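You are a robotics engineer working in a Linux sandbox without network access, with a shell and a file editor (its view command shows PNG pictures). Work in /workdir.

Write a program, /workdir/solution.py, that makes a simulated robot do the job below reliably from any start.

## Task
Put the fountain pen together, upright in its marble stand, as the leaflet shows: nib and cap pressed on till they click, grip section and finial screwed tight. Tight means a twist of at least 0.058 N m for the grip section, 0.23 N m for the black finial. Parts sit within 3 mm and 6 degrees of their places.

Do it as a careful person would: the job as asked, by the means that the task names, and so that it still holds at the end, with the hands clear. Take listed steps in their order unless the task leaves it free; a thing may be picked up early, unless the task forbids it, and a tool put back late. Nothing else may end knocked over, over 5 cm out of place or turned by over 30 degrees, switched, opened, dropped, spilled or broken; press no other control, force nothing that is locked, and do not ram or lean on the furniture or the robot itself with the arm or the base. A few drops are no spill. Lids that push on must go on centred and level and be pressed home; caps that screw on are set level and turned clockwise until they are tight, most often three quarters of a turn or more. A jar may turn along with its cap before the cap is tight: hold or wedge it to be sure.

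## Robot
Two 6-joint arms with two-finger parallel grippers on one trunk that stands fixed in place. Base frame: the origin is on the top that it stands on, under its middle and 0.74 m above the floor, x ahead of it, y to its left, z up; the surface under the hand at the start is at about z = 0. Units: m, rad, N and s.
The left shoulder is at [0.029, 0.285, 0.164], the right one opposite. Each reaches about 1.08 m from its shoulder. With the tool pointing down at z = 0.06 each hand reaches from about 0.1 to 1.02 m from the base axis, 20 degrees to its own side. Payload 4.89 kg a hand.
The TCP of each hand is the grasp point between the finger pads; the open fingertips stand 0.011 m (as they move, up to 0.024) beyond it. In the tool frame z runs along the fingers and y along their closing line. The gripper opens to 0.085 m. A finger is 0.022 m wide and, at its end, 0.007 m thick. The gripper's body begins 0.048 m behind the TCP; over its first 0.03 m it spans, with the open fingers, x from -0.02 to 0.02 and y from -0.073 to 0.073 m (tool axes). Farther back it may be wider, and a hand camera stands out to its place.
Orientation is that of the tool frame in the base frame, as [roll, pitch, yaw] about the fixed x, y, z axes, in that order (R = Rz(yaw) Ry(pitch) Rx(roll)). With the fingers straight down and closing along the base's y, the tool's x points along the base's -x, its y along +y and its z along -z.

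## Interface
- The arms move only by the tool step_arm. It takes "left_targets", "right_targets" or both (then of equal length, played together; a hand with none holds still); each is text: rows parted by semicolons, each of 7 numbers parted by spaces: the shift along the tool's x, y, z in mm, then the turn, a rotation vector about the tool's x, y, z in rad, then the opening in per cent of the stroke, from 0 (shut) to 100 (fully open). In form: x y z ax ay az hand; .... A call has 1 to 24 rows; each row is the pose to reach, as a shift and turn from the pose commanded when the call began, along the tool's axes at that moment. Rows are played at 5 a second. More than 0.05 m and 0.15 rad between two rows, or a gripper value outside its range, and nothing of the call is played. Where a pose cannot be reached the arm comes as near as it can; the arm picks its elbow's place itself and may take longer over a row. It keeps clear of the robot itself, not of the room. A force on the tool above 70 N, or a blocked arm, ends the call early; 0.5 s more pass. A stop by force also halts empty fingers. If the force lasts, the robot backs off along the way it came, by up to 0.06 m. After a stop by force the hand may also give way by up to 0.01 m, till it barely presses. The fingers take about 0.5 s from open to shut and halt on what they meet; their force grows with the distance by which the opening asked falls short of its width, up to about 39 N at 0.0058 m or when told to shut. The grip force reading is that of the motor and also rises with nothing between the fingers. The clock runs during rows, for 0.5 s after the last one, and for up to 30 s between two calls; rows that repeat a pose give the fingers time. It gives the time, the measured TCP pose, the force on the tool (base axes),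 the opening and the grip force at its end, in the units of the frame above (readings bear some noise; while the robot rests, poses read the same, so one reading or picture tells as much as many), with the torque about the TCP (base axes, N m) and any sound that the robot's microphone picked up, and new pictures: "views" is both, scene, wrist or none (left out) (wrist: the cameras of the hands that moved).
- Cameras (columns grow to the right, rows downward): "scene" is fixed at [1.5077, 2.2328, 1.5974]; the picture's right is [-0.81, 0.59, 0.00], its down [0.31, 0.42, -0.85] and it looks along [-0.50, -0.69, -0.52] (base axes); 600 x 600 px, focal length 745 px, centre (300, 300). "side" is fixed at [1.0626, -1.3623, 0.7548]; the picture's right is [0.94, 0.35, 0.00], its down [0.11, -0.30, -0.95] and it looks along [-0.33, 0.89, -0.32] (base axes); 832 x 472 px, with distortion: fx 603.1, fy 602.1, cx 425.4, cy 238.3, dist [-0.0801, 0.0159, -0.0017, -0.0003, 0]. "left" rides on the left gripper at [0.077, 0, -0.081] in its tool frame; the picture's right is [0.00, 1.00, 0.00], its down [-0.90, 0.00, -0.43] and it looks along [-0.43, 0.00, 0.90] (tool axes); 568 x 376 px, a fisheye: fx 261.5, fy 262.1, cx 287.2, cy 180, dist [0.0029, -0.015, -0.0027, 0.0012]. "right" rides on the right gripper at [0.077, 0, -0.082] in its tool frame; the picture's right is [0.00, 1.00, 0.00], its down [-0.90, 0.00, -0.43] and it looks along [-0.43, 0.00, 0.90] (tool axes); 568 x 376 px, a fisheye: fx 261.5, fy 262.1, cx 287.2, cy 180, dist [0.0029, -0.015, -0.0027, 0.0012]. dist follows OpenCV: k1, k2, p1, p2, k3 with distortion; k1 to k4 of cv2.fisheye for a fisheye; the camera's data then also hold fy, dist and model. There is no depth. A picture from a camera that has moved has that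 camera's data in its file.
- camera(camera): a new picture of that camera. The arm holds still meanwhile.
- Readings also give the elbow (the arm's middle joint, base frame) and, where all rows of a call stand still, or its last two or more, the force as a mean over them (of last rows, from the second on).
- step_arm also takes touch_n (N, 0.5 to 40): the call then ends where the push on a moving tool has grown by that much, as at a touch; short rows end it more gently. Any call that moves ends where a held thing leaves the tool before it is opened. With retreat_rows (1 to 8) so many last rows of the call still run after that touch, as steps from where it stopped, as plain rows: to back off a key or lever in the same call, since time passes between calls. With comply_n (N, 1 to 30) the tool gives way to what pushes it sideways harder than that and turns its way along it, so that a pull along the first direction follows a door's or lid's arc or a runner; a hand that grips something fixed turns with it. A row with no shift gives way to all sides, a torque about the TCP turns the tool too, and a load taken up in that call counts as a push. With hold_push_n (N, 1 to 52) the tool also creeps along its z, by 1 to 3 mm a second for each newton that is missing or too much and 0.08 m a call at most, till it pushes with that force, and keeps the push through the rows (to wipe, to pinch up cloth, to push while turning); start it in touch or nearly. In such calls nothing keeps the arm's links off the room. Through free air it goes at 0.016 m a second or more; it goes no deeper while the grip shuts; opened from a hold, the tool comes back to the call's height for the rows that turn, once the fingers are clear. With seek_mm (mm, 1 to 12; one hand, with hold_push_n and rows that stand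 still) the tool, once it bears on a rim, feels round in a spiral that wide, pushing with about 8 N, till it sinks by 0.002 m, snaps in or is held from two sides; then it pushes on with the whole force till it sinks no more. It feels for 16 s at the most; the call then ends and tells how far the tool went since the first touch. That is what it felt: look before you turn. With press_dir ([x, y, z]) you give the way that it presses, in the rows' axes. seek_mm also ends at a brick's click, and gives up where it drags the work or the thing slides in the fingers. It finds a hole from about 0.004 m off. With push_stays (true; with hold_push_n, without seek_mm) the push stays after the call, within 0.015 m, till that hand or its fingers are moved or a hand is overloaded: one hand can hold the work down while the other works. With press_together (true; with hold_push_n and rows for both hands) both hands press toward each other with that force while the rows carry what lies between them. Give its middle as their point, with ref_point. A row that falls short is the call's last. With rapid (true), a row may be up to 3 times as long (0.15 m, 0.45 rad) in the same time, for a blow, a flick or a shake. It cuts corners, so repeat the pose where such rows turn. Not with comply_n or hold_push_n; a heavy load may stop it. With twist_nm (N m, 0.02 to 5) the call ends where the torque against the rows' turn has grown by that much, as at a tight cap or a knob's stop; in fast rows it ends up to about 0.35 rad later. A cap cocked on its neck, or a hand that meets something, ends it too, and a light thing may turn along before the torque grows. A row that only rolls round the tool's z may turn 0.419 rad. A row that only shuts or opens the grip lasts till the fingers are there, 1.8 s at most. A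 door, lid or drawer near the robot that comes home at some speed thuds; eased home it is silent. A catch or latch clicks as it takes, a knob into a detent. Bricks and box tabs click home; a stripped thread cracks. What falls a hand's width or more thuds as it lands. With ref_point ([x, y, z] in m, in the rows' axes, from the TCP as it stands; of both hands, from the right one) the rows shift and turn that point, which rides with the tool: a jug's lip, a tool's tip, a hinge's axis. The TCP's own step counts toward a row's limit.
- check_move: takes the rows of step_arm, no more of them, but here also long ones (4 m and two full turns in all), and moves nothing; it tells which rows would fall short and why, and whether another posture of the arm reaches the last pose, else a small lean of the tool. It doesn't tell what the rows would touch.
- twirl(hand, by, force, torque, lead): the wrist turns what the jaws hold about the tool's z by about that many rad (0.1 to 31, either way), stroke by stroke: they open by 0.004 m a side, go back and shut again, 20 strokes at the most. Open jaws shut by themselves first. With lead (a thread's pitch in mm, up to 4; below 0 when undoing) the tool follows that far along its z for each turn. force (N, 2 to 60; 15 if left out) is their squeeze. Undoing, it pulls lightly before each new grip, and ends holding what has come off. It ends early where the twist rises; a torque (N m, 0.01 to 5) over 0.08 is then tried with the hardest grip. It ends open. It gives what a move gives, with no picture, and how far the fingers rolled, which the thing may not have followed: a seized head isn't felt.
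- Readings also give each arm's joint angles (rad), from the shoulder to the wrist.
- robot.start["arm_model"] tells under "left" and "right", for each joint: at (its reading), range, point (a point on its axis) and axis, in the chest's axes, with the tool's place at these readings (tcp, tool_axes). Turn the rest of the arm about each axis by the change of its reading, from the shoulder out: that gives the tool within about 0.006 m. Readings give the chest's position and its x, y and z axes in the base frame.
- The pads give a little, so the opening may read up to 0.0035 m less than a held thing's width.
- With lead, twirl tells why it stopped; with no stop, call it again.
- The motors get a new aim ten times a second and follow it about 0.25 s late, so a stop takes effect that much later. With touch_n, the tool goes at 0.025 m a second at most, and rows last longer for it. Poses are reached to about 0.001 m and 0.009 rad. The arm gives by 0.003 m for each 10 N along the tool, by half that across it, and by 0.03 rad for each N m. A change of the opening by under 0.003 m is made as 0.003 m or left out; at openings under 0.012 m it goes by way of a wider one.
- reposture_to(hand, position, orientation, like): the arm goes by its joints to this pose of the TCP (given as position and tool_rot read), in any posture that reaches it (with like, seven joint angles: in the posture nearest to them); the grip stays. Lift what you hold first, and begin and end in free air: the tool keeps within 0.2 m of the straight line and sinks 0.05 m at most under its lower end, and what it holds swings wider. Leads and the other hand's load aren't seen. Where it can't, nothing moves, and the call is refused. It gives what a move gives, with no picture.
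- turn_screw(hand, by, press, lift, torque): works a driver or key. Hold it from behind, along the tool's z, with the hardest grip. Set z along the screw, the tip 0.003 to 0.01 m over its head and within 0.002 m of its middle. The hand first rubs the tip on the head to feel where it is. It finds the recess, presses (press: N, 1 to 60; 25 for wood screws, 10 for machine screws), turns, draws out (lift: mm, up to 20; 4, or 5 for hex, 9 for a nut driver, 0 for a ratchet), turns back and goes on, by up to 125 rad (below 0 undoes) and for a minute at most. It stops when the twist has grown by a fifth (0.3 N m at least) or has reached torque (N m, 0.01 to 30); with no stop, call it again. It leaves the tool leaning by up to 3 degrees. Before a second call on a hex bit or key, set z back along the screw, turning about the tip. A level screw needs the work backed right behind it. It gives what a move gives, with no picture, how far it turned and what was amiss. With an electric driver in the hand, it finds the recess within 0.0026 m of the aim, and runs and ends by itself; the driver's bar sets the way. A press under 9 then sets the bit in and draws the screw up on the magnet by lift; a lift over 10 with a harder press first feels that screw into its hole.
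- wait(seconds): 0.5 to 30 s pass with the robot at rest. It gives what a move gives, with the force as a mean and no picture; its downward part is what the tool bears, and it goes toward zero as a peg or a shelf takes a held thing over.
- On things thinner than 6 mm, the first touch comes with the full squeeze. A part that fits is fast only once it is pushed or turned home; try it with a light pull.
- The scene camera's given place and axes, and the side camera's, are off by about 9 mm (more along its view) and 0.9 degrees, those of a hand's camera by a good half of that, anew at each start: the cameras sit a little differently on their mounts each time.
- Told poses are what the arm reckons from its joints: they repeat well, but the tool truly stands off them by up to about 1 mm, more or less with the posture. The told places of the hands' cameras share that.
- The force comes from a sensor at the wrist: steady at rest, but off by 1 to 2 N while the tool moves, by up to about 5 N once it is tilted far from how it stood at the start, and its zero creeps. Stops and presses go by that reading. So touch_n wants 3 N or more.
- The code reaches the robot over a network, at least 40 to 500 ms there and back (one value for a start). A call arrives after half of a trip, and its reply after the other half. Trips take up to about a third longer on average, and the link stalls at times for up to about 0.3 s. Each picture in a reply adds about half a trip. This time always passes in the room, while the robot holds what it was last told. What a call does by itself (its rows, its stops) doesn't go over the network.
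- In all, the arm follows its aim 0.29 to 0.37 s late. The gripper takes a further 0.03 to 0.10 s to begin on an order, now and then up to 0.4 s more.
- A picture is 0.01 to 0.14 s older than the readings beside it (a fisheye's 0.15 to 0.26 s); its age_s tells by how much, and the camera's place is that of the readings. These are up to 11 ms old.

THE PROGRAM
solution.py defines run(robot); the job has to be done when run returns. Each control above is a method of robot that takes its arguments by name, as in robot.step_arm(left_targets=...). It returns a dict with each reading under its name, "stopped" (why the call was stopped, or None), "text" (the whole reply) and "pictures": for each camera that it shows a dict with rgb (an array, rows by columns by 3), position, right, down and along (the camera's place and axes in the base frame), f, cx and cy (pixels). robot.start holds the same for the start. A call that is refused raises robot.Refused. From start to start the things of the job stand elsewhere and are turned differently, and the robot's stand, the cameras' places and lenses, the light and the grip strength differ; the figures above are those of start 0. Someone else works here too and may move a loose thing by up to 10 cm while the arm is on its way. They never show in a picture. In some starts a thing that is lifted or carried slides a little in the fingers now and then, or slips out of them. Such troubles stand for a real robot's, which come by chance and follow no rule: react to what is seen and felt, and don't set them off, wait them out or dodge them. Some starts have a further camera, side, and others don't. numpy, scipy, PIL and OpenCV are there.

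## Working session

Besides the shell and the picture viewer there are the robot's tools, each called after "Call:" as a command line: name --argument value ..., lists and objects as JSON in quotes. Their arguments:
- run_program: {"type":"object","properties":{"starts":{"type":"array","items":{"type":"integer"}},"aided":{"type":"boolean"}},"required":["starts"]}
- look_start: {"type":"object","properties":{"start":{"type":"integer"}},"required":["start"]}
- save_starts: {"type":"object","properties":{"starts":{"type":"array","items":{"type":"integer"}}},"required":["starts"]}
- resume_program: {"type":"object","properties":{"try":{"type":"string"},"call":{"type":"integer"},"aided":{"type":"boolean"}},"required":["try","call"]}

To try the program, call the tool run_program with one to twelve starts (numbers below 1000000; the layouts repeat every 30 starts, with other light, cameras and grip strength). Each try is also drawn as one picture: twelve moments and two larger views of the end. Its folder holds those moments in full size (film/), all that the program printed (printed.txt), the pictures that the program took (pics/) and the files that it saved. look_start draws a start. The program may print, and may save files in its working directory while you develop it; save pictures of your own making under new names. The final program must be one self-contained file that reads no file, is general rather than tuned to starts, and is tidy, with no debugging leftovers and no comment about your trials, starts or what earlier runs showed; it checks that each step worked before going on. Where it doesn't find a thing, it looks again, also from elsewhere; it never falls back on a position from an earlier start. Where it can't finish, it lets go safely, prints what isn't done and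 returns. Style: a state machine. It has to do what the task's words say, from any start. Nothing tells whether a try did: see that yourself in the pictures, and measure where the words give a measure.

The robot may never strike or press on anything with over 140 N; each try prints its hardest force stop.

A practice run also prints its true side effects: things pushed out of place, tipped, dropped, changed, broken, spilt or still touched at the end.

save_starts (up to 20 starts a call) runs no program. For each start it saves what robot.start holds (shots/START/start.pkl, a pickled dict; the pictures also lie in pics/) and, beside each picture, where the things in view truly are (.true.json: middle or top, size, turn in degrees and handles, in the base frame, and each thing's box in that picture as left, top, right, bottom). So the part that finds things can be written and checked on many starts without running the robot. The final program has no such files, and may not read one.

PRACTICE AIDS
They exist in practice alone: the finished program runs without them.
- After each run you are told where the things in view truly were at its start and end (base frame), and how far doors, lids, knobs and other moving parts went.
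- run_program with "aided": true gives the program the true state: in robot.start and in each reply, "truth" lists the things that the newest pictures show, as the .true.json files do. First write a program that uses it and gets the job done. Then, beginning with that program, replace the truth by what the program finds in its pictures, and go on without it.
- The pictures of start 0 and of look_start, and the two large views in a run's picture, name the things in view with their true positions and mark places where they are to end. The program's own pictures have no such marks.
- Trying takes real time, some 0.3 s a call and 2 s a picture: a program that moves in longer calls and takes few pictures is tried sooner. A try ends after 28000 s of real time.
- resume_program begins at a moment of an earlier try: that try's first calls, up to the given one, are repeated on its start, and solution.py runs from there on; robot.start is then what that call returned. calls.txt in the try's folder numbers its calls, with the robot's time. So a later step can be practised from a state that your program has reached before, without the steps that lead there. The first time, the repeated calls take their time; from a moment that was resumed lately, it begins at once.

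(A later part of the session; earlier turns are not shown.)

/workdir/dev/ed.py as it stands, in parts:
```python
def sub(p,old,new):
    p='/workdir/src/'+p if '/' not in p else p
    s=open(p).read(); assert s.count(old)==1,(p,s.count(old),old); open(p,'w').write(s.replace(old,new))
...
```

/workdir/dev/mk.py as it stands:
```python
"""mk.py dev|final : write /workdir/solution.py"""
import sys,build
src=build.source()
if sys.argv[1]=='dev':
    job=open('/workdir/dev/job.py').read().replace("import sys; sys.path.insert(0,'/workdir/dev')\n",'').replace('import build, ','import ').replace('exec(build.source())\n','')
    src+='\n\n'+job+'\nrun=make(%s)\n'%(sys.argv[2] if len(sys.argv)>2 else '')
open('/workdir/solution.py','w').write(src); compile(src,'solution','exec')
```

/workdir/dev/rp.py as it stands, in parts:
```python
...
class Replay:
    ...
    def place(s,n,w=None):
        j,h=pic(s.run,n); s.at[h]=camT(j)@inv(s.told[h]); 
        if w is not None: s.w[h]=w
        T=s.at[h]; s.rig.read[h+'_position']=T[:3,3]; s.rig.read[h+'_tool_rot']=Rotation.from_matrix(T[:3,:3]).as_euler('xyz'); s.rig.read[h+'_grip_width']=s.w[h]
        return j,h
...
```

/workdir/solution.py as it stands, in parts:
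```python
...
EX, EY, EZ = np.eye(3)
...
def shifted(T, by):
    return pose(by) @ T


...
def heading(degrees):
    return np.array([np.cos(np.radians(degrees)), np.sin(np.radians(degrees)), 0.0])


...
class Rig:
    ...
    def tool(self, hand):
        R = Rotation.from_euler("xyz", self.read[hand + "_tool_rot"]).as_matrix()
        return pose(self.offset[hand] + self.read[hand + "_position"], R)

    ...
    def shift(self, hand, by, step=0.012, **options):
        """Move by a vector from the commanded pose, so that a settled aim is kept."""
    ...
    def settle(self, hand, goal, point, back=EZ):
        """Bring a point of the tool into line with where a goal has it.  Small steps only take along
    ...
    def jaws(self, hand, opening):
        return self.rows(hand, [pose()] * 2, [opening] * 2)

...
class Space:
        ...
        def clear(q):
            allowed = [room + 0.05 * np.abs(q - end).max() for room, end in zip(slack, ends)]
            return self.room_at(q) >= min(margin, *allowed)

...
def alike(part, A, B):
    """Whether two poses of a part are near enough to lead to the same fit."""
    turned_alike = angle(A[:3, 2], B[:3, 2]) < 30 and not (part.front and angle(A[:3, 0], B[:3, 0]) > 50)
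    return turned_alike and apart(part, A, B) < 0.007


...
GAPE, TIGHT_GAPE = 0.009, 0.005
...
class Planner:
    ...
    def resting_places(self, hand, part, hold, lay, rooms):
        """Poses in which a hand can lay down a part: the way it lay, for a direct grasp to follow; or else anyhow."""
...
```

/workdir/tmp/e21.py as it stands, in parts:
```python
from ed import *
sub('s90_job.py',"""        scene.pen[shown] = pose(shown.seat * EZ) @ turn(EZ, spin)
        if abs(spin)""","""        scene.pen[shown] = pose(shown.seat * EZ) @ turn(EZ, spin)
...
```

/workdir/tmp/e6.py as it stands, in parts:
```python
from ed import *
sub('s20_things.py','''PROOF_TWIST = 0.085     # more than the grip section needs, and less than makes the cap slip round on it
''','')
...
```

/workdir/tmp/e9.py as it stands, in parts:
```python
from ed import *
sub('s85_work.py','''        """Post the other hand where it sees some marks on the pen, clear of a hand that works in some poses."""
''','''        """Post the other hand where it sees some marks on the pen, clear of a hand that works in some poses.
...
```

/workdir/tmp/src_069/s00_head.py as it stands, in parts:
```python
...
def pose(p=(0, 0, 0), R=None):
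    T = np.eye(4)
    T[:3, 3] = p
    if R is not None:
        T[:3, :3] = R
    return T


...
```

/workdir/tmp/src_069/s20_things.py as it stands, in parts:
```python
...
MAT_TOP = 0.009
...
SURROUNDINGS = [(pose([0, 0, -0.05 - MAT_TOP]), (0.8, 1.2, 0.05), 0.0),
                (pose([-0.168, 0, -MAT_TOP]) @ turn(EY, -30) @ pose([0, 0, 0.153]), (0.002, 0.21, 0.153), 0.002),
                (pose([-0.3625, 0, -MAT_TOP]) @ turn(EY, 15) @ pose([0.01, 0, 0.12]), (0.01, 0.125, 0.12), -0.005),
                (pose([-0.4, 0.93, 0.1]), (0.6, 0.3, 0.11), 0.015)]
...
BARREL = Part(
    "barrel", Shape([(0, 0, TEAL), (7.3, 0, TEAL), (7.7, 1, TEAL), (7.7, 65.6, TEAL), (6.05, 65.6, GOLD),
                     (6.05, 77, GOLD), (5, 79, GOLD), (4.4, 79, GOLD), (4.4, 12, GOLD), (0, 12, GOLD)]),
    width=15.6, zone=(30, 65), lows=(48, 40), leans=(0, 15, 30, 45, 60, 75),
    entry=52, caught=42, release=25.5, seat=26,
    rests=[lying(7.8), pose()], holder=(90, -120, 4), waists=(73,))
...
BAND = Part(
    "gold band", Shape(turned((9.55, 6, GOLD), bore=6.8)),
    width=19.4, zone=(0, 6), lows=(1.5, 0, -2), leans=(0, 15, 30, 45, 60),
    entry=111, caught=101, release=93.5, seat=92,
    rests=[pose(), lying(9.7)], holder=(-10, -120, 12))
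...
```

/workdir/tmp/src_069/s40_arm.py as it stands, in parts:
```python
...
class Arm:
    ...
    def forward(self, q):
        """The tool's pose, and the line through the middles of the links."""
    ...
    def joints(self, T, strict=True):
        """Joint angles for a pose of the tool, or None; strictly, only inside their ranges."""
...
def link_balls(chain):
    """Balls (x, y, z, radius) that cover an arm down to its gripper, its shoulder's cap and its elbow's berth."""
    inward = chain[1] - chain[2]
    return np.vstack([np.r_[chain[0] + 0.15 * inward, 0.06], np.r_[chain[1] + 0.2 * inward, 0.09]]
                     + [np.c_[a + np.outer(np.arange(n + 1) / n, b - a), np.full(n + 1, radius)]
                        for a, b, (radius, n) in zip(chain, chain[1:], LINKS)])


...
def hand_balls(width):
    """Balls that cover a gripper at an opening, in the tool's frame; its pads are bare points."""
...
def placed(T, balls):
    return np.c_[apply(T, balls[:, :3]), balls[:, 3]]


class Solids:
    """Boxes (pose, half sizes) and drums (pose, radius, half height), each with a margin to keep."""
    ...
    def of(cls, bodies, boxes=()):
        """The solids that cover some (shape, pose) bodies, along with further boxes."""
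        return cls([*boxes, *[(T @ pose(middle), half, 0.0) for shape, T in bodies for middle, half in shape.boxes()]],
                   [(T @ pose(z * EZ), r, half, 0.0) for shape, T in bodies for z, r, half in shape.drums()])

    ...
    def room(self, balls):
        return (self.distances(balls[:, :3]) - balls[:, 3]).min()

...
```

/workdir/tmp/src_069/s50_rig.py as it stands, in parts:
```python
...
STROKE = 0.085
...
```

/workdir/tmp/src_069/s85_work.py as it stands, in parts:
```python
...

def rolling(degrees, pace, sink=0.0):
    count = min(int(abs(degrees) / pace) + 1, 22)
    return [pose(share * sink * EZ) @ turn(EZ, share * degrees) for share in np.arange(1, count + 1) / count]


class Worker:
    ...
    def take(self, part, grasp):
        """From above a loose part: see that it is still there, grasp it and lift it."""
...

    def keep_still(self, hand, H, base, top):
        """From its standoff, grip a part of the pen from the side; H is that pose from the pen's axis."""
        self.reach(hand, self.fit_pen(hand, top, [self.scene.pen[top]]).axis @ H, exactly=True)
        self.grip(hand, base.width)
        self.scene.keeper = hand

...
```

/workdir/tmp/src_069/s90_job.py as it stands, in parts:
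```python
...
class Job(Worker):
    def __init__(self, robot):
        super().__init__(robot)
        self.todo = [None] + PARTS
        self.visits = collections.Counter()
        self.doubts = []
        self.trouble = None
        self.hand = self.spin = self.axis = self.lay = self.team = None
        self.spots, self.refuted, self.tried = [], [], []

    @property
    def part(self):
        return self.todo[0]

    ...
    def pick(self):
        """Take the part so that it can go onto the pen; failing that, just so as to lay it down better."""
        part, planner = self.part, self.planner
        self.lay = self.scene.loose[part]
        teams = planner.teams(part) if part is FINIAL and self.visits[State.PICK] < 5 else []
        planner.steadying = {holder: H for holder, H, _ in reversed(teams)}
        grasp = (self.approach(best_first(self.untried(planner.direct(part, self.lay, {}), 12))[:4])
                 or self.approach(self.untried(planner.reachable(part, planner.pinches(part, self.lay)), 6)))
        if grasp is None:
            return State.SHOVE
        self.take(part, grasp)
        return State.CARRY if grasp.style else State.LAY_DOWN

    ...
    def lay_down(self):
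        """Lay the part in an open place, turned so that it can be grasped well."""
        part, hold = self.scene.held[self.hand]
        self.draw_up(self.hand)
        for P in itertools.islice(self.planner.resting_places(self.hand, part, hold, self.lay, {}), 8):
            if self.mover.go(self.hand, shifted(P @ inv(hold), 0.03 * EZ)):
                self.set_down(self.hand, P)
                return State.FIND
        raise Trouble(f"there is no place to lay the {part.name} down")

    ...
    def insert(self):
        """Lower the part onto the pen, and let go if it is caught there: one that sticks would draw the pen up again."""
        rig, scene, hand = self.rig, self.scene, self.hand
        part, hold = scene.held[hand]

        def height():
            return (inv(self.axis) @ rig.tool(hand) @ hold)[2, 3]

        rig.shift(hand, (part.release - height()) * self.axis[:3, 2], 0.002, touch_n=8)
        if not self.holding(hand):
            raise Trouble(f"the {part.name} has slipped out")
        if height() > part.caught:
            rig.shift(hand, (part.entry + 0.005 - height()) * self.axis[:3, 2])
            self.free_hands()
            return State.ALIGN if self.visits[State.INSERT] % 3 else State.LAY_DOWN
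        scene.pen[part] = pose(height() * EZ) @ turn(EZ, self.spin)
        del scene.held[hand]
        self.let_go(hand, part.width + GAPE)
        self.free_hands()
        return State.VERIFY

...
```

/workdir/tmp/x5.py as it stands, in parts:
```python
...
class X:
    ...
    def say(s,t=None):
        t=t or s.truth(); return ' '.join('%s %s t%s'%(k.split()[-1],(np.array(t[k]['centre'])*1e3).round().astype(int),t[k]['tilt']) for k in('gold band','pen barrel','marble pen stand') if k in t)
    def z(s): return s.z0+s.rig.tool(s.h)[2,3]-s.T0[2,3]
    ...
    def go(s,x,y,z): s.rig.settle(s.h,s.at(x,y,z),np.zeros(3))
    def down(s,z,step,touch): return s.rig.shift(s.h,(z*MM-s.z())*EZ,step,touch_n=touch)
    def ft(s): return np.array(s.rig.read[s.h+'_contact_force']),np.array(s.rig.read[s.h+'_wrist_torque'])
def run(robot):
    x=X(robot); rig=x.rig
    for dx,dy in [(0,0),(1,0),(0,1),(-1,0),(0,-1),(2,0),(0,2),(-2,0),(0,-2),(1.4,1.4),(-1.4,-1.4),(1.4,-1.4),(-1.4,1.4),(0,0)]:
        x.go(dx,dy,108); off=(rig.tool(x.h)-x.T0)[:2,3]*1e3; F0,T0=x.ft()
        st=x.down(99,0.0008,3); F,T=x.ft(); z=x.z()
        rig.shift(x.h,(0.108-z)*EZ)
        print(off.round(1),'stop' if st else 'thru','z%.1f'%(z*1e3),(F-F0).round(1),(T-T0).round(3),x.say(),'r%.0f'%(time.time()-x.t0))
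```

Call:
resume_program --try "069_start222" --call 106 --aided true

```text
start 222: the program ran to its end; ended at 340 s after 98 calls; force stops 0; side effects: fp band is still touched; fp leaflet is still touched; picture: runs/070_start222/film.png
truly, at the start (base frame, m): pen barrel middle [0.545, -0.02, 0.053], turned 90.0 degrees; ink cartridge middle [0.545, -0.1, 0.05], turned 90.0 degrees; gold band middle [0.445, -0.02, 0.024], turned 90.0 degrees; pocket clip middle [0.393, 0.234, 0.018], turned 57.0 degrees; grip section middle [0.508, -0.077, 0.016], turned -53.0 degrees; gold nib middle [0.511, 0.369, 0.014], turned -78.0 degrees; teal pen cap middle [0.594, 0.016, 0.019], turned -80.0 degrees; black finial middle [0.585, 0.35, 0.018], turned 35.0 degrees; marble pen stand middle [0.455, 0.1, 0.035], turned 90.0 degrees; fountain pen board middle [0.465, 0.1, 0.03], turned 90.0 degrees; fountain pen leaflet middle [0.189, 0.1, 0.133], turned 90.0 degrees
truly, at the end (base frame, m): pen barrel middle [0.456, 0.1, 0.075], turned 94.0 degrees; ink cartridge middle [0.455, 0.099, 0.084], turned 90.0 degrees; gold band middle [0.456, 0.099, 0.12], turned 90.0 degrees; pocket clip middle [0.394, 0.234, 0.018], turned 57.0 degrees; grip section middle [0.508, -0.077, 0.016], turned -53.0 degrees; gold nib middle [0.511, 0.369, 0.014], turned -78.0 degrees; teal pen cap middle [0.594, 0.016, 0.019], turned -80.0 degrees; black finial middle [0.585, 0.35, 0.018], turned 35.0 degrees; marble pen stand middle [0.455, 0.1, 0.035], turned 90.0 degrees; fountain pen board middle [0.465, 0.1, 0.03], turned 90.0 degrees; fountain pen leaflet middle [0.189, 0.1, 0.133], turned 90.0 degrees; stamp carousel board middle [0.45, 0.1, -0.239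], turned 90.0 degrees
z0 0.116 band [455 100 128] t1 barrel [455 100  75] t0 stand [455 100  35] t0
[-0.2  0. ] thru z99.7 [-0.1 -0.1  0. ] [ 0.02 -0.03  0.01] band [455 100 120] t1 barrel [455 100  75] t0 stand [455 100  35] t0 r24
[1.2 0. ] stop z104.8 [-0.1  0.   0.9] [-0.03 -0.01  0.01] band [457 100 120] t1 barrel [455 100  75] t0 stand [455 100  35] t0 r47
[-0.1  1.1] stop z104.4 [ 0.1 -0.2  1.1] [ 0.    0.02 -0.02] band [455 101 120] t1 barrel [455 100  78] t1 stand [455 100  35] t0 r72
[-1.  -0.1] thru z99.7 [-0.2  0.2  0.4] [-0.03 -0.03  0.02] band [455 100 120] t1 barrel [455 100  75] t0 stand [455 100  35] t0 r107
[ 0.2 -1. ] thru z99.4 [0.2 0.4 0.4] [-0.05  0.04  0.  ] band [456  99 119] t1 barrel [455 100  75] t0 stand [455 100  35] t0 r140
[1.8 0.1] stop z104.8 [-0.5  0.   0.8] [-0.01 -0.06  0.  ] band [457 100 120] t1 barrel [455 100  75] t0 stand [455 100  35] t0 r172
[-0.3  2.1] stop z105.1 [ 0.1 -0.3  1.1] [0.04 0.03 0.01] band [455 102 120] t1 barrel [455 100  75] t0 stand [455 100  35] t0 r203
[-2.   0.1] stop z104.8 [ 0.1 -0.2  1.1] [0.01 0.02 0.01] band [453 100 120] t1 barrel [455 100  75] t0 stand [455 100  35] t0 r224
[-0.2 -2.2] stop z104.7 [0.1 0.2 1.4] [-0.02  0.03  0.  ] band [456  98 120] t1 barrel [455 100  75] t0 stand [455 100  35] t0 r242
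[1.3 1.2] stop z105.0 [0.  0.1 0.9] [-0.01  0.02  0.01] band [457 101 120] t1 barrel [456 100  75] t0 stand [455 100  35] t0 r266
[-1.5 -1.8] stop z104.7 [ 0.2 -0.4  0.7] [0.06 0.04 0.  ] band [454  98 120] t1 barrel [455 100  75] t0 stand [455 100  35] t0 r308
[ 1.7 -1.2] stop z105.1 [0.2 0.2 0.9] [-0.04  0.03  0.01] band [457  99 120] t1 barrel [456 100  75] t0 stand [455 100  35] t0 r336
[-1.4  1.4] stop z105.0 [-0.2 -0.1  1. ] [ 0.01 -0.02  0.  ] band [454 101 120] t1 barrel [456 100  75] t0 stand [455 100  35] t0 r358
[0.1 0. ] thru z98.4 [-0.2  0.3  0.4] [-0.03 -0.02  0.  ] band [456  99 120] t1 barrel [456 100  75] t0 stand [455 100  35] t0 r386
```

```bash
cd /workdir; cp tmp/solution_069.py solution.py
```

```text
(no output)
```

```bash
cd /workdir/dev; cat > ../tmp/e22.py <<'E'
from ed import *
sub('s20_things.py',"entry=111, caught=101, release=93.5, seat=92,","entry=111, caught=106.5, release=93.5, seat=92,")
sub('s85_work.py','''    def keep_still(self, hand, H, base, top):''','''    def feel_over_rim(self, hand, height):
        """Lower the band gently past the barrel's rim, trying round about if it bears on it; gives whether it got past.

        It is lifted but little between tries: one that wedges on the thread takes the barrel up with it."""
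        rig, rim = self.rig, BARREL.seat + BARREL.length
        above = shifted(rig.tool(hand), (rim + 0.003 - height()) * EZ)
        for index, (reach, azimuth) in enumerate(FEELING):
            if index:
                rig.shift(hand, (rim + 0.003 - height()) * EZ)
                rig.settle(hand, shifted(above, reach * heading(azimuth)), np.zeros(3))
            rig.shift(hand, (rim - 0.006 - height()) * EZ, 0.0008, touch_n=3.5)
            if height() < rim - 0.0035:
                return True
        return False

    def keep_still(self, hand, H, base, top):''')
sub('s85_work.py','''

def rolling(''','''# How far from its aim, and which way, a hand feels for the way over a rim.
FEELING = [(0, 0)] + [(0.0012, azimuth) for azimuth in (0, 180, 90, 270)] + [(0.0017, azimuth) for azimuth in (45, 225, 135, 315)] + [(0, 0)]


def rolling(''')
sub('s90_job.py','''        rig.shift(hand, (part.release - height()) * self.axis[:3, 2], 0.002, touch_n=8)
''','''        if part is not BAND or self.feel_over_rim(hand, height):
            rig.shift(hand, (part.release - height()) * self.axis[:3, 2], 0.002, touch_n=8)
''')
sub('s90_job.py','''        self.spots, self.refuted, self.tried = [], [], []

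    @property''','''        self.spots, self.refuted, self.tried, self.lays = [], [], [], []

    @property''')
sub('s90_job.py','''        self.spots, self.refuted, self.tried = [], [], []
        self.rig.heard''','''        self.spots, self.refuted, self.tried, self.lays = [], [], [], []
        self.rig.heard''')
sub('s90_job.py','''        self.take(part, grasp)
''','''        self.lays.append(self.lay)
        self.take(part, grasp)
''')
sub('s90_job.py','''        """Lay the part in an open place, turned so that it can be grasped well."""''','''        """Lay the part in an open place, turned so that it can be grasped well, and not as it has lain before."""''')
sub('s90_job.py','''        for P in itertools.islice(self.planner.resting_places(self.hand, part, hold, self.lay, {}), 8):
''','''        places = self.planner.resting_places(self.hand, part, hold, self.lay, {})
        for P in itertools.islice((P for P in places if not any(alike(part, P, T) for T in self.lays)), 8):
''')
E
PYTHONPATH=. python ../tmp/e22.py; cd ..; python - <<'E'
s=open('/workdir/tmp/x5.py').read()
s=s[:s.index('def run(robot)')]+'''
def run(robot):
    x=X(robot); rig=x.rig; w=types.SimpleNamespace(rig=rig); shift=rig.shift; log=[]
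    def sh(h,by,*a,**k):
        r=shift(h,by,*a,**k)
        if k: log.append('%s%.1f'%(((rig.tool(h)-x.T0)[:2,3]*1e3).round(1),x.z()*1e3))
        return r
    rig.shift=sh
    for k,(dx,dy) in enumerate([(0,1.1),(1.0,0.0),(0.5,0.7)]):
        x.go(dx,dy,112)
        if k:
            x.down(93.5,0.002,8); rig.shift(x.h,(0.109-x.z())*EZ); print(' hard',log,x.say()); log.clear()
        ok=Worker.feel_over_rim(w,x.h,x.z); print(ok,*log,x.say(),'r%.0f'%(time.time()-x.t0)); log.clear()
        if not ok or k==2: break
        rig.shift(x.h,(0.112-x.z())*EZ)
    if ok: x.down(93.5,0.002,8)
    rig.jaws(x.h,0.0194+GAPE); rig.shift(x.h,0.04*EZ); print('end',log,x.say())
'''
open('/workdir/solution.py','w').write('import types\n'+s)
E
python -c "exec(open('/workdir/solution.py').read())"
```

```text
(no output)
```

Call:
resume_program --try "069_start222" --call 106 --aided true

```text
start 222: the program ran to its end; ended at 367 s after 111 calls; force stops 0; side effects: fp leaflet is still touched; picture: runs/071_start222/film.png
truly, at the start (base frame, m): pen barrel middle [0.545, -0.02, 0.053], turned 90.0 degrees; ink cartridge middle [0.545, -0.1, 0.05], turned 90.0 degrees; gold band middle [0.445, -0.02, 0.024], turned 90.0 degrees; pocket clip middle [0.393, 0.234, 0.018], turned 57.0 degrees; grip section middle [0.508, -0.077, 0.016], turned -53.0 degrees; gold nib middle [0.511, 0.369, 0.014], turned -78.0 degrees; teal pen cap middle [0.594, 0.016, 0.019], turned -80.0 degrees; black finial middle [0.585, 0.35, 0.018], turned 35.0 degrees; marble pen stand middle [0.455, 0.1, 0.035], turned 90.0 degrees; fountain pen board middle [0.465, 0.1, 0.03], turned 90.0 degrees; fountain pen leaflet middle [0.189, 0.1, 0.133], turned 90.0 degrees
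truly, at the end (base frame, m): pen barrel middle [0.455, 0.1, 0.075], turned 87.0 degrees; ink cartridge middle [0.455, 0.1, 0.084], turned 85.0 degrees; gold band middle [0.455, 0.1, 0.104], turned 90.0 degrees; pocket clip middle [0.394, 0.234, 0.018], turned 57.0 degrees; grip section middle [0.508, -0.077, 0.016], turned -53.0 degrees; gold nib middle [0.511, 0.369, 0.014], turned -78.0 degrees; teal pen cap middle [0.594, 0.016, 0.019], turned -80.0 degrees; black finial middle [0.585, 0.35, 0.018], turned 35.0 degrees; marble pen stand middle [0.455, 0.1, 0.035], turned 90.0 degrees; fountain pen board middle [0.465, 0.1, 0.03], turned 90.0 degrees; fountain pen leaflet middle [0.189, 0.1, 0.133], turned 90.0 degrees; stamp carousel board middle [0.45, 0.1, -0.239], turned 90.0 degrees
z0 0.116 band [455 100 128] t1 barrel [455 100  75] t0 stand [455 100  35] t0
True [0.6 1. ]104.0 [1.4 1.5]104.4 [-0.6  0.4]104.2 [0.5 2.5]104.3 [ 0.2 -0.4]98.6 band [456 100 111] t1 barrel [455 100  75] t0 stand [455 100  35] t0 r206
 hard ['[ 1.6 -0.1]104.5'] band [457 100 121] t0 barrel [455 100  75] t0 stand [455 100  35] t0
True [1.6 0.3]104.6 [ 3.1 -0.1]104.7 [-0.2  0.1]99.2 band [455 100 112] t0 barrel [455 100  75] t0 stand [455 100  35] t0 r312
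 hard ['[1.1 1.3]104.6'] band [456 102 121] t0 barrel [455 100  75] t0 stand [455 100  35] t0
True [1.4 1.4]104.8 [2.2 1.9]104.8 [0.5 1.2]104.5 [0.7 3.2]104.7 [1.2 0.1]104.7 [2.1 2.5]104.6 [-0.1  0.2]99.5 band [455 100 112] t0 barrel [455 100  75] t0 stand [455 100  35] t0 r560
end ['[0. 0.]93.2'] band [455 100 104] t0 barrel [455 100  75] t0 stand [455 100  35] t0
```

```bash
cd /workdir; cp solution.py tmp/x6.py; cp tmp/solution_069.py solution.py
```

```text
(no output)
```

```bash
cd /workdir/dev; cat > ../tmp/r8.py <<'E'
exec(open('/workdir/dev/rp.py').read())
r=Replay('069_start222'); sc=r.scene; sc.site=sc.board=sc.stand=pose([0.455,0.1,MAT_TOP]); sc.untouched=set()
for n in(127,128):
    j,h=r.place(n); q=r.rig.arms[h].joints(r.rig.tool(h),False); T,chain=r.rig.arms[h].forward(q); L=link_balls(chain); G=placed(T,hand_balls(STROKE))
    for k,(B,half,m) in enumerate(SURROUNDINGS[1:3]):
        S=Solids.of([],[(sc.site@B,half,0.0)]); A=np.vstack([L,G]); d=np.array([S.room(b[None]) for b in A]); print(h,q.round(2),k,'room %.1f'%(d.min()*1e3),d.argmin(),len(L),A[d.argmin()].round(3))
E
python ../tmp/r8.py; grep -n "def link_balls" -A16 ../src/s40_arm.py; sed -n 279,284p ../src/s80_grasp.py; timeout 200 bash runsim.sh 0 "12" "16" | cut -c1-400
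```

```text
left [-0.18 -0.2   2.48  2.36  0.8  -1.47] 0 room 12.6 7 65 [0.066 0.281 0.259 0.054]
left [-0.18 -0.2   2.48  2.36  0.8  -1.47] 1 room 0.3 0 65 [0.089 0.264 0.164 0.06 ]
right [ 0.71  0.44  1.56  2.    1.57 -0.33] 0 room 143.2 12 65 [ 0.031 -0.262  0.339  0.054]
right [ 0.71  0.44  1.56  2.    1.57 -0.33] 1 room 201.1 50 65 [0.364 0.02  0.388 0.048]
65:def link_balls(chain):
66-    """Balls (x, y, z, radius) that cover an arm down to its gripper, its shoulder's cap and its elbow's berth."""
67-    inward = chain[1] - chain[2]
68-    return np.vstack([np.r_[chain[0] + 0.15 * inward, 0.06], np.r_[chain[1] + 0.2 * inward, 0.09]]
69-                     + [np.c_[a + np.outer(np.arange(n + 1) / n, b - a), np.full(n + 1, radius)]
70-                        for a, b, (radius, n) in zip(chain, chain[1:], LINKS)])
71-
72-
73-def finger_tip(width):
74-    """How far beyond the TCP the fingers end at an opening."""
75-    return -0.0327 + np.sqrt(0.05715 ** 2 - (width / 2 - 0.0064) ** 2)
76-
77-
78-def hand_balls(width):
79-    """Balls that cover a gripper at an opening, in the tool's frame; its pads are bare points."""
80-    w, tip = width / 2 / MM, finger_tip(width) / MM
81-    knuckle = np.array([w + 29, tip - 46])
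                if most < 0.012 and (room := space.room(T)) > most:
                    best, most = T, room
            if best is not None:
                yield best

    def twist(self, hand, part, azimuths, by, other=None):
12 |rrel L0 a16/78 |idge R0 a20/72 |band R0 a20/62 |tion R90 a11/88 H144/78/73 |nib R~ R90 a11/89 |cap R60 a13/81 |clip R90 a11/100 f23/77 f23/47 |nial R~ L0 a11/88 H162/90/116 H162/90/116 RE[160 -17] RE[152 -17] RE[-177 -17] RE[162 -17] SQ[160 0] SQ[160 0] SQ[160 0] rows 4294 72s
16 |rrel L0 a16/78 |idge R0 a20/72 |band R0 a20/62 |tion R90 a11/94 H144/78/73 |nib R~ R90 a11/89 |cap R60 a11/102 |clip R70 a16/122 f23/91 f23/89 |nial R~ L0 a11/95 H162/90/116 H162/90/116 RE[160 -17] RE[152 -17] RE[-177 -17] RE[162 -17] SQ[160 0] SQ[160 0] SQ[160 0] rows 3964 76s
```

```bash
cd /workdir/dev; python mk.py final; cd ..; diff solution.py tmp/solution_069.py | grep -c '^[<>]'; python -c "
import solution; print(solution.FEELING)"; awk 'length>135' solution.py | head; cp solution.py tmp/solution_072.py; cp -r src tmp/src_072
```

```text
32
[(0, 0), (0.0012, 0), (0.0012, 180), (0.0012, 90), (0.0012, 270), (0.0017, 45), (0.0017, 225), (0.0017, 135), (0.0017, 315), (0, 0)]
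            drawn = [self.arm.joints(shifted(backed(T, back), up * EZ)) for back, up in ((0, 0.05), (0, 0.11), (0.08, 0.05), (0.1, 0.17))]
                if room(grasp.tool, end) > 0 and room_above(backed(grasp.tool, HOVER), backed(end, HOVER), shifted(end, 0.04 * EZ)) > 0.002:
FEELING = [(0, 0)] + [(0.0012, azimuth) for azimuth in (0, 180, 90, 270)] + [(0.0017, azimuth) for azimuth in (45, 225, 135, 315)] + [(0, 0)]
        places = self.planner.lookouts(hand, marks, [(hand_shape(width), tools[0])], swept, (12, 22, 35, 48), (0.11, 0.13, 0.16, 0.2, 0.25), liking)
```

Call:
run_program --starts '[228,229,230,231,232,233,234,235,236,246,252,256]'

```text
start 228: the program ran to its end; ended at 1209 s after 555 calls; force stops 0; side effects: none; picture: runs/072_start228/film.png
truly, at the start (base frame, m): pen barrel middle [0.595, -0.12, 0.053], turned 90.0 degrees; ink cartridge middle [0.595, -0.2, 0.05], turned 90.0 degrees; gold band middle [0.495, -0.12, 0.024], turned 90.0 degrees; pocket clip middle [0.66, 0.21, 0.018], turned 123.0 degrees; grip section middle [0.434, 0.053, 0.016], turned 15.0 degrees; gold nib middle [0.678, 0.072, 0.014], turned 61.0 degrees; teal pen cap middle [0.423, 0.224, 0.019], turned 7.0 degrees; black finial middle [0.551, 0.27, 0.018], turned 0.0 degrees
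truly, at the end (base frame, m): pen barrel middle [0.504, 0.0, 0.075], turned 113.0 degrees; ink cartridge middle [0.504, 0.0, 0.084], turned 110.0 degrees; gold band middle [0.505, 0.0, 0.104], turned 109.0 degrees; pocket clip middle [0.506, 0.0, 0.154], turned 90.0 degrees; grip section middle [0.504, 0.0, 0.121], turned -52.0 degrees; gold nib middle [0.504, 0.0, 0.146], turned 91.0 degrees; teal pen cap middle [0.504, 0.0, 0.145], turned -163.0 degrees; black finial middle [0.504, 0.0, 0.185], turned 15.0 degrees
The pen is put together.

start 229: the program ran to its end; ended at 941 s after 412 calls; force stops 0; side effects: none; picture: runs/072_start229/film.png
truly, at the start (base frame, m): pen barrel middle [0.545, -0.22, 0.053], turned 90.0 degrees; ink cartridge middle [0.545, -0.3, 0.05], turned 90.0 degrees; gold band middle [0.445, -0.22, 0.024], turned 90.0 degrees; pocket clip middle [0.383, -0.217, 0.018], turned -3.0 degrees; grip section middle [0.638, -0.281, 0.016], turned 86.0 degrees; gold nib middle [0.48, 0.193, 0.014], turned 82.0 degrees; teal pen cap middle [0.539, -0.091, 0.019], turned -68.0 degrees; black finial middle [0.373, 0.122, 0.018], turned 140.0 degrees; marble pen stand middle [0.455, -0.1, 0.035], turned 90.0 degrees; fountain pen leaflet middle [0.189, -0.1, 0.133], turned 90.0 degrees; fountain pen board middle [0.465, -0.1, 0.03], turned 90.0 degrees
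truly, at the end (base frame, m): pen barrel middle [0.455, -0.1, 0.075], turned 90.0 degrees; ink cartridge middle [0.455, -0.099, 0.084], turned 104.0 degrees; gold band middle [0.455, -0.1, 0.104], turned 68.0 degrees; pocket clip middle [0.383, -0.217, 0.018], turned -3.0 degrees; grip section middle [0.585, -0.15, 0.016], turned 113.0 degrees; gold nib middle [0.48, 0.193, 0.014], turned 82.0 degrees; teal pen cap middle [0.539, -0.091, 0.019], turned -68.0 degrees; black finial middle [0.373, 0.122, 0.018], turned 140.0 degrees
Not done: insert did not succeed; the last trouble: None; not put on: grip section, gold nib, cap, pocket clip, black finial.

start 230: the program ran to its end; ended at 1308 s after 566 calls; force stops 0; side effects: none; picture: runs/072_start230/film.png
truly, at the start (base frame, m): pen barrel middle [0.545, -0.22, 0.053], turned 90.0 degrees; ink cartridge middle [0.545, -0.3, 0.05], turned 90.0 degrees; gold band middle [0.445, -0.22, 0.024], turned 90.0 degrees; pocket clip middle [0.601, 0.1, 0.018], turned 27.0 degrees; grip section middle [0.635, -0.265, 0.016], turned 16.0 degrees; gold nib middle [0.566, 0.135, 0.014], turned 28.0 degrees; teal pen cap middle [0.399, -0.187, 0.019], turned 36.0 degrees; black finial middle [0.573, -0.092, 0.018], turned -99.0 degrees; fountain pen leaflet middle [0.189, -0.1, 0.133], turned 90.0 degrees; marble pen stand middle [0.455, -0.1, 0.035], turned 90.0 degrees; fountain pen board middle [0.465, -0.1, 0.03], turned 90.0 degrees
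truly, at the end (base frame, m): pen barrel middle [0.455, -0.101, 0.075], turned 140.0 degrees; ink cartridge middle [0.455, -0.101, 0.084], turned 143.0 degrees; gold band middle [0.456, -0.101, 0.104], turned 140.0 degrees; pocket clip middle [0.457, -0.101, 0.154], turned 91.0 degrees; grip section middle [0.455, -0.101, 0.121], turned 68.0 degrees; teal pen cap middle [0.455, -0.101, 0.145], turned 158.0 degrees; black finial middle [0.455, -0.101, 0.185], turned -96.0 degrees
The pen is put together.

start 231: the program ran to its end; ended at 1469 s after 586 calls; force stops 0; side effects: none; picture: runs/072_start231/film.png
truly, at the start (base frame, m): pen barrel middle [0.545, -0.12, 0.053], turned 90.0 degrees; ink cartridge middle [0.545, -0.2, 0.05], turned 90.0 degrees; gold band middle [0.445, -0.12, 0.024], turned 90.0 degrees; pocket clip middle [0.391, 0.003, 0.018], turned 102.0 degrees; grip section middle [0.544, 0.062, 0.016], turned 87.0 degrees; gold nib middle [0.449, 0.259, 0.014], turned 47.0 degrees; teal pen cap middle [0.36, 0.142, 0.019], turned 13.0 degrees; black finial middle [0.624, 0.021, 0.018], turned 90.0 degrees; marble pen stand middle [0.455, 0.0, 0.035], turned 90.0 degrees; fountain pen board middle [0.465, 0.0, 0.03], turned 90.0 degrees
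truly, at the end (base frame, m): pen barrel middle [0.455, 0.0, 0.075], turned 116.0 degrees; ink cartridge middle [0.454, 0.0, 0.084], turned 112.0 degrees; gold band middle [0.454, 0.0, 0.104], turned 116.0 degrees; pocket clip middle [0.457, 0.0, 0.154], turned 88.0 degrees; grip section middle [0.455, 0.0, 0.121], turned 94.0 degrees; gold nib middle [0.455, 0.0, 0.146], turned 90.0 degrees; teal pen cap middle [0.455, 0.0, 0.145], turned 114.0 degrees; black finial middle [0.455, 0.0, 0.185], turned 95.0 degrees
The pen is put together.

start 232: the program ran to its end; ended at 1234 s after 610 calls; force stops 0; side effects: none; picture: runs/072_start232/film.png
truly, at the start (base frame, m): pen barrel middle [0.545, -0.12, 0.053], turned 90.0 degrees; ink cartridge middle [0.545, -0.2, 0.05], turned 90.0 degrees; gold band middle [0.445, -0.12, 0.024], turned 90.0 degrees; pocket clip middle [0.378, -0.171, 0.018], turned -68.0 degrees; grip section middle [0.506, -0.118, 0.016], turned 70.0 degrees; gold nib middle [0.544, -0.162, 0.014], turned 2.0 degrees; teal pen cap middle [0.546, 0.092, 0.019], turned 82.0 degrees; black finial middle [0.58, 0.012, 0.018], turned 117.0 degrees; marble pen stand middle [0.455, 0.0, 0.035], turned 90.0 degrees; fountain pen board middle [0.465, 0.0, 0.03], turned 90.0 degrees; fountain pen leaflet middle [0.189, 0.0, 0.133], turned 90.0 degrees
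truly, at the end (base frame, m): pen barrel middle [0.455, 0.0, 0.075], turned 83.0 degrees; ink cartridge middle [0.454, 0.0, 0.084], turned 75.0 degrees; gold band middle [0.454, 0.0, 0.104], turned 78.0 degrees; pocket clip middle [0.456, 0.0, 0.154], turned 91.0 degrees; grip section middle [0.455, 0.0, 0.121], turned -84.0 degrees; gold nib middle [0.455, 0.0, 0.146], turned 91.0 degrees; teal pen cap middle [0.455, 0.0, 0.145], turned 44.0 degrees; black finial middle [0.455, 0.0, 0.185], turned 115.0 degrees
The pen is put together.

start 233: the program ran to its end; ended at 1238 s after 546 calls; force stops 0; side effects: none; picture: runs/072_start233/film.png
truly, at the start (base frame, m): pen barrel middle [0.545, -0.12, 0.053], turned 90.0 degrees; ink cartridge middle [0.545, -0.2, 0.05], turned 90.0 degrees; gold band middle [0.445, -0.12, 0.024], turned 90.0 degrees; pocket clip middle [0.592, -0.147, 0.018], turned 146.0 degrees; grip section middle [0.379, -0.129, 0.016], turned -27.0 degrees; gold nib middle [0.369, -0.067, 0.014], turned -6.0 degrees; teal pen cap middle [0.628, 0.092, 0.019], turned -139.0 degrees; black finial middle [0.608, 0.0, 0.018], turned -162.0 degrees; marble pen stand middle [0.455, 0.0, 0.035], turned 90.0 degrees; fountain pen board middle [0.465, 0.0, 0.03], turned 90.0 degrees; fountain pen leaflet middle [0.189, 0.0, 0.133], turned 90.0 degrees
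truly, at the end (base frame, m): pen barrel middle [0.455, -0.001, 0.075], turned 113.0 degrees; ink cartridge middle [0.456, -0.001, 0.084], turned 115.0 degrees; gold band middle [0.455, -0.001, 0.104], turned 112.0 degrees; pocket clip middle [0.457, -0.001, 0.154], turned 90.0 degrees; grip section middle [0.455, -0.001, 0.121], turned -33.0 degrees; gold nib middle [0.455, -0.001, 0.146], turned 90.0 degrees; teal pen cap middle [0.455, -0.001, 0.145], turned 83.0 degrees; black finial middle [0.455, -0.001, 0.185], turned -167.0 degrees
The pen is put together.

start 234: the program ran to its end; ended at 1150 s after 591 calls; force stops 0; side effects: none; picture: runs/072_start234/film.png
truly, at the start (base frame, m): pen barrel middle [0.595, -0.12, 0.053], turned 90.0 degrees; ink cartridge middle [0.595, -0.2, 0.05], turned 90.0 degrees; gold band middle [0.495, -0.12, 0.024], turned 90.0 degrees; pocket clip middle [0.417, -0.174, 0.018], turned 65.0 degrees; grip section middle [0.459, -0.239, 0.016], turned -39.0 degrees; gold nib middle [0.557, 0.071, 0.014], turned 60.0 degrees; teal pen cap middle [0.556, 0.153, 0.019], turned -150.0 degrees; black finial middle [0.4, -0.052, 0.018], turned 18.0 degrees; marble pen stand middle [0.505, 0.0, 0.035], turned 90.0 degrees; fountain pen board middle [0.515, 0.0, 0.03], turned 90.0 degrees; fountain pen leaflet middle [0.239, 0.0, 0.133], turned 90.0 degrees
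truly, at the end (base frame, m): pen barrel middle [0.505, -0.001, 0.075], turned -120.0 degrees; ink cartridge middle [0.505, -0.002, 0.084], turned -114.0 degrees; gold band middle [0.505, -0.001, 0.104], turned -119.0 degrees; pocket clip middle [0.507, -0.001, 0.154], turned 89.0 degrees; grip section middle [0.505, -0.001, 0.121], turned 44.0 degrees; gold nib middle [0.505, -0.001, 0.146], turned 88.0 degrees; teal pen cap middle [0.505, -0.001, 0.145], turned -166.0 degrees; black finial middle [0.505, -0.001, 0.185], turned 15.0 degrees
The pen is put together.

start 235: the program ran to its end; ended at 1225 s after 658 calls; force stops 0; side effects: none; picture: runs/072_start235/film.png
truly, at the start (base frame, m): pen barrel middle [0.545, -0.07, 0.053], turned 90.0 degrees; ink cartridge middle [0.545, -0.15, 0.05], turned 90.0 degrees; gold band middle [0.445, -0.07, 0.024], turned 90.0 degrees; pocket clip middle [0.634, -0.019, 0.008], turned -76.0 degrees; grip section middle [0.611, 0.037, 0.016], turned 87.0 degrees; gold nib middle [0.422, 0.326, 0.014], turned 9.0 degrees; teal pen cap middle [0.372, 0.214, 0.019], turned 76.0 degrees; black finial middle [0.37, -0.012, 0.018], turned 72.0 degrees; marble pen stand middle [0.455, 0.05, 0.035], turned 90.0 degrees; fountain pen board middle [0.465, 0.05, 0.03], turned 90.0 degrees; fountain pen leaflet middle [0.189, 0.05, 0.133], turned 90.0 degrees
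truly, at the end (base frame, m): pen barrel middle [0.455, 0.05, 0.075], turned -158.0 degrees; ink cartridge middle [0.455, 0.05, 0.084], turned -158.0 degrees; gold band middle [0.455, 0.05, 0.104], turned -160.0 degrees; pocket clip middle [0.457, 0.05, 0.154], turned 90.0 degrees; grip section middle [0.455, 0.05, 0.121], turned 66.0 degrees; teal pen cap middle [0.455, 0.05, 0.145], turned -154.0 degrees; black finial middle [0.455, 0.05, 0.185], turned 65.0 degrees
The pen is put together.

start 236: the program ran to its end; ended at 1436 s after 649 calls; force stops 0; side effects: none; picture: runs/072_start236/film.png
truly, at the start (base frame, m): pen barrel middle [0.545, -0.07, 0.053], turned 90.0 degrees; ink cartridge middle [0.545, -0.15, 0.05], turned 90.0 degrees; gold band middle [0.445, -0.07, 0.024], turned 90.0 degrees; pocket clip middle [0.556, 0.005, 0.018], turned -55.0 degrees; grip section middle [0.524, 0.08, 0.016], turned -17.0 degrees; gold nib middle [0.511, 0.282, 0.014], turned 44.0 degrees; teal pen cap middle [0.383, 0.326, 0.019], turned 78.0 degrees; black finial middle [0.556, 0.266, 0.02], turned 46.0 degrees; marble pen stand middle [0.455, 0.05, 0.035], turned 90.0 degrees; fountain pen board middle [0.465, 0.05, 0.03], turned 90.0 degrees; fountain pen leaflet middle [0.189, 0.05, 0.133], turned 90.0 degrees
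truly, at the end (base frame, m): pen barrel middle [0.455, 0.05, 0.075], turned -164.0 degrees; ink cartridge middle [0.455, 0.049, 0.084], turned -167.0 degrees; gold band middle [0.454, 0.05, 0.104], turned -162.0 degrees; pocket clip middle [0.456, 0.049, 0.154], turned 91.0 degrees; grip section middle [0.455, 0.05, 0.121], turned 52.0 degrees; gold nib middle [0.455, 0.05, 0.146], turned 93.0 degrees; teal pen cap middle [0.455, 0.05, 0.145], turned -157.0 degrees; black finial middle [0.455, 0.05, 0.185], turned -68.0 degrees
The pen is put together.

start 246: the program ran to its end; ended at 1188 s after 583 calls; force stops 0; side effects: none; picture: runs/072_start246/film.png
truly, at the start (base frame, m): pen barrel middle [0.595, -0.07, 0.053], turned 90.0 degrees; ink cartridge middle [0.595, -0.15, 0.05], turned 90.0 degrees; gold band middle [0.495, -0.07, 0.024], turned 90.0 degrees; pocket clip middle [0.448, 0.184, 0.018], turned -130.0 degrees; grip section middle [0.592, 0.106, 0.016], turned 58.0 degrees; gold nib middle [0.538, 0.339, 0.014], turned -41.0 degrees; teal pen cap middle [0.61, 0.22, 0.019], turned 76.0 degrees; black finial middle [0.636, 0.048, 0.018], turned 139.0 degrees; marble pen stand middle [0.505, 0.05, 0.035], turned 90.0 degrees; fountain pen board middle [0.515, 0.05, 0.03], turned 90.0 degrees; fountain pen leaflet middle [0.239, 0.05, 0.133], turned 90.0 degrees
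truly, at the end (base frame, m): pen barrel middle [0.505, 0.05, 0.075], turned -147.0 degrees; ink cartridge middle [0.505, 0.05, 0.084], turned -155.0 degrees; pocket clip middle [0.507, 0.05, 0.154], turned 91.0 degrees; grip section middle [0.505, 0.05, 0.121], turned 63.0 degrees; teal pen cap middle [0.505, 0.05, 0.145], turned -22.0 degrees; black finial middle [0.505, 0.05, 0.185], turned 141.0 degrees
The pen is put together.

start 252: the program ran to its end; ended at 1237 s after 585 calls; force stops 0; side effects: none; picture: runs/072_start252/film.png
truly, at the start (base frame, m): pen barrel middle [0.545, -0.02, 0.053], turned 90.0 degrees; ink cartridge middle [0.545, -0.1, 0.05], turned 90.0 degrees; gold band middle [0.445, -0.02, 0.024], turned 90.0 degrees; pocket clip middle [0.393, 0.234, 0.018], turned 57.0 degrees; grip section middle [0.508, -0.077, 0.016], turned -53.0 degrees; gold nib middle [0.511, 0.369, 0.014], turned -78.0 degrees; teal pen cap middle [0.594, 0.016, 0.019], turned -80.0 degrees; black finial middle [0.585, 0.35, 0.018], turned 35.0 degrees; marble pen stand middle [0.455, 0.1, 0.035], turned 90.0 degrees; fountain pen board middle [0.465, 0.1, 0.03], turned 90.0 degrees; fountain pen leaflet middle [0.189, 0.1, 0.133], turned 90.0 degrees
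truly, at the end (base frame, m): pen barrel middle [0.455, 0.098, 0.075], turned -150.0 degrees; ink cartridge middle [0.454, 0.098, 0.084], turned -172.0 degrees; gold band middle [0.455, 0.098, 0.104], turned -157.0 degrees; pocket clip middle [0.456, 0.099, 0.154], turned 89.0 degrees; grip section middle [0.455, 0.098, 0.121], turned 108.0 degrees; gold nib middle [0.455, 0.098, 0.146], turned 90.0 degrees; teal pen cap middle [0.455, 0.098, 0.145], turned 135.0 degrees; black finial middle [0.455, 0.098, 0.185], turned 27.0 degrees
The pen is put together.

start 256: the program ran to its end; ended at 1272 s after 667 calls; force stops 0; side effects: none; picture: runs/072_start256/film.png
truly, at the start (base frame, m): pen barrel middle [0.545, -0.02, 0.053], turned 90.0 degrees; ink cartridge middle [0.545, -0.1, 0.05], turned 90.0 degrees; gold band middle [0.445, -0.02, 0.024], turned 90.0 degrees; pocket clip middle [0.566, 0.153, 0.018], turned -165.0 degrees; grip section middle [0.455, -0.194, 0.016], turned -32.0 degrees; gold nib middle [0.593, 0.339, 0.014], turned -9.0 degrees; teal pen cap middle [0.571, 0.099, 0.019], turned -56.0 degrees; black finial middle [0.457, 0.33, 0.018], turned -54.0 degrees; marble pen stand middle [0.455, 0.1, 0.035], turned 90.0 degrees; fountain pen board middle [0.465, 0.1, 0.03], turned 90.0 degrees
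truly, at the end (base frame, m): pen barrel middle [0.455, 0.099, 0.075], turned -155.0 degrees; ink cartridge middle [0.455, 0.099, 0.084], turned -153.0 degrees; gold band middle [0.455, 0.1, 0.104], turned -153.0 degrees; pocket clip middle [0.457, 0.1, 0.154], turned 91.0 degrees; grip section middle [0.455, 0.099, 0.121], turned 68.0 degrees; gold nib middle [0.455, 0.099, 0.146], turned 96.0 degrees; teal pen cap middle [0.455, 0.099, 0.145], turned -91.0 degrees; black finial middle [0.455, 0.099, 0.185], turned -58.0 degrees
The pen is put together.
```

```bash
cd /workdir; cmp solution.py tmp/solution_072.py && echo same; ls runs/072_start229/pics | grep png | tr '\n' ' ' | sed 's/.png//g; s/_left/l/g; s/_right/r/g'; echo; ls runs/072_start246/pics | grep png | tail -4
```

```text
same
000l 000r 000_scene 000_side 002l 005r 009l 011l 014l 016l 020r 023r 026r 028r 031r 034r 037r 047l 048r 052l 053r 062l 063r 068r 071r 078l 088l 089r 092l 093r 104l 105r 110r 112r 115r 124l 125r 128l 129r 140l 141r 147r 151r 153r 157r 160r 163r 165r 167r 170r 173r 175r 178r 183r 189l 201r 203r 205r 220l 222l 224l 233l 234r 237l 238r 244l 245r 254l 255r 272r 274r 279l 287l 288r 291l 292r 300l 301r 306l 307r 322r 325r 330l 338l 339r 342l 343r 347l 348r 354l 355r 370r 373r 378l 387l 388r 391l 392r 399l 400r 405l 406r 423r 425r 430l 439l 440r 443l 444r 
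613_left.png
614_right.png
632_left.png
633_right.png
```

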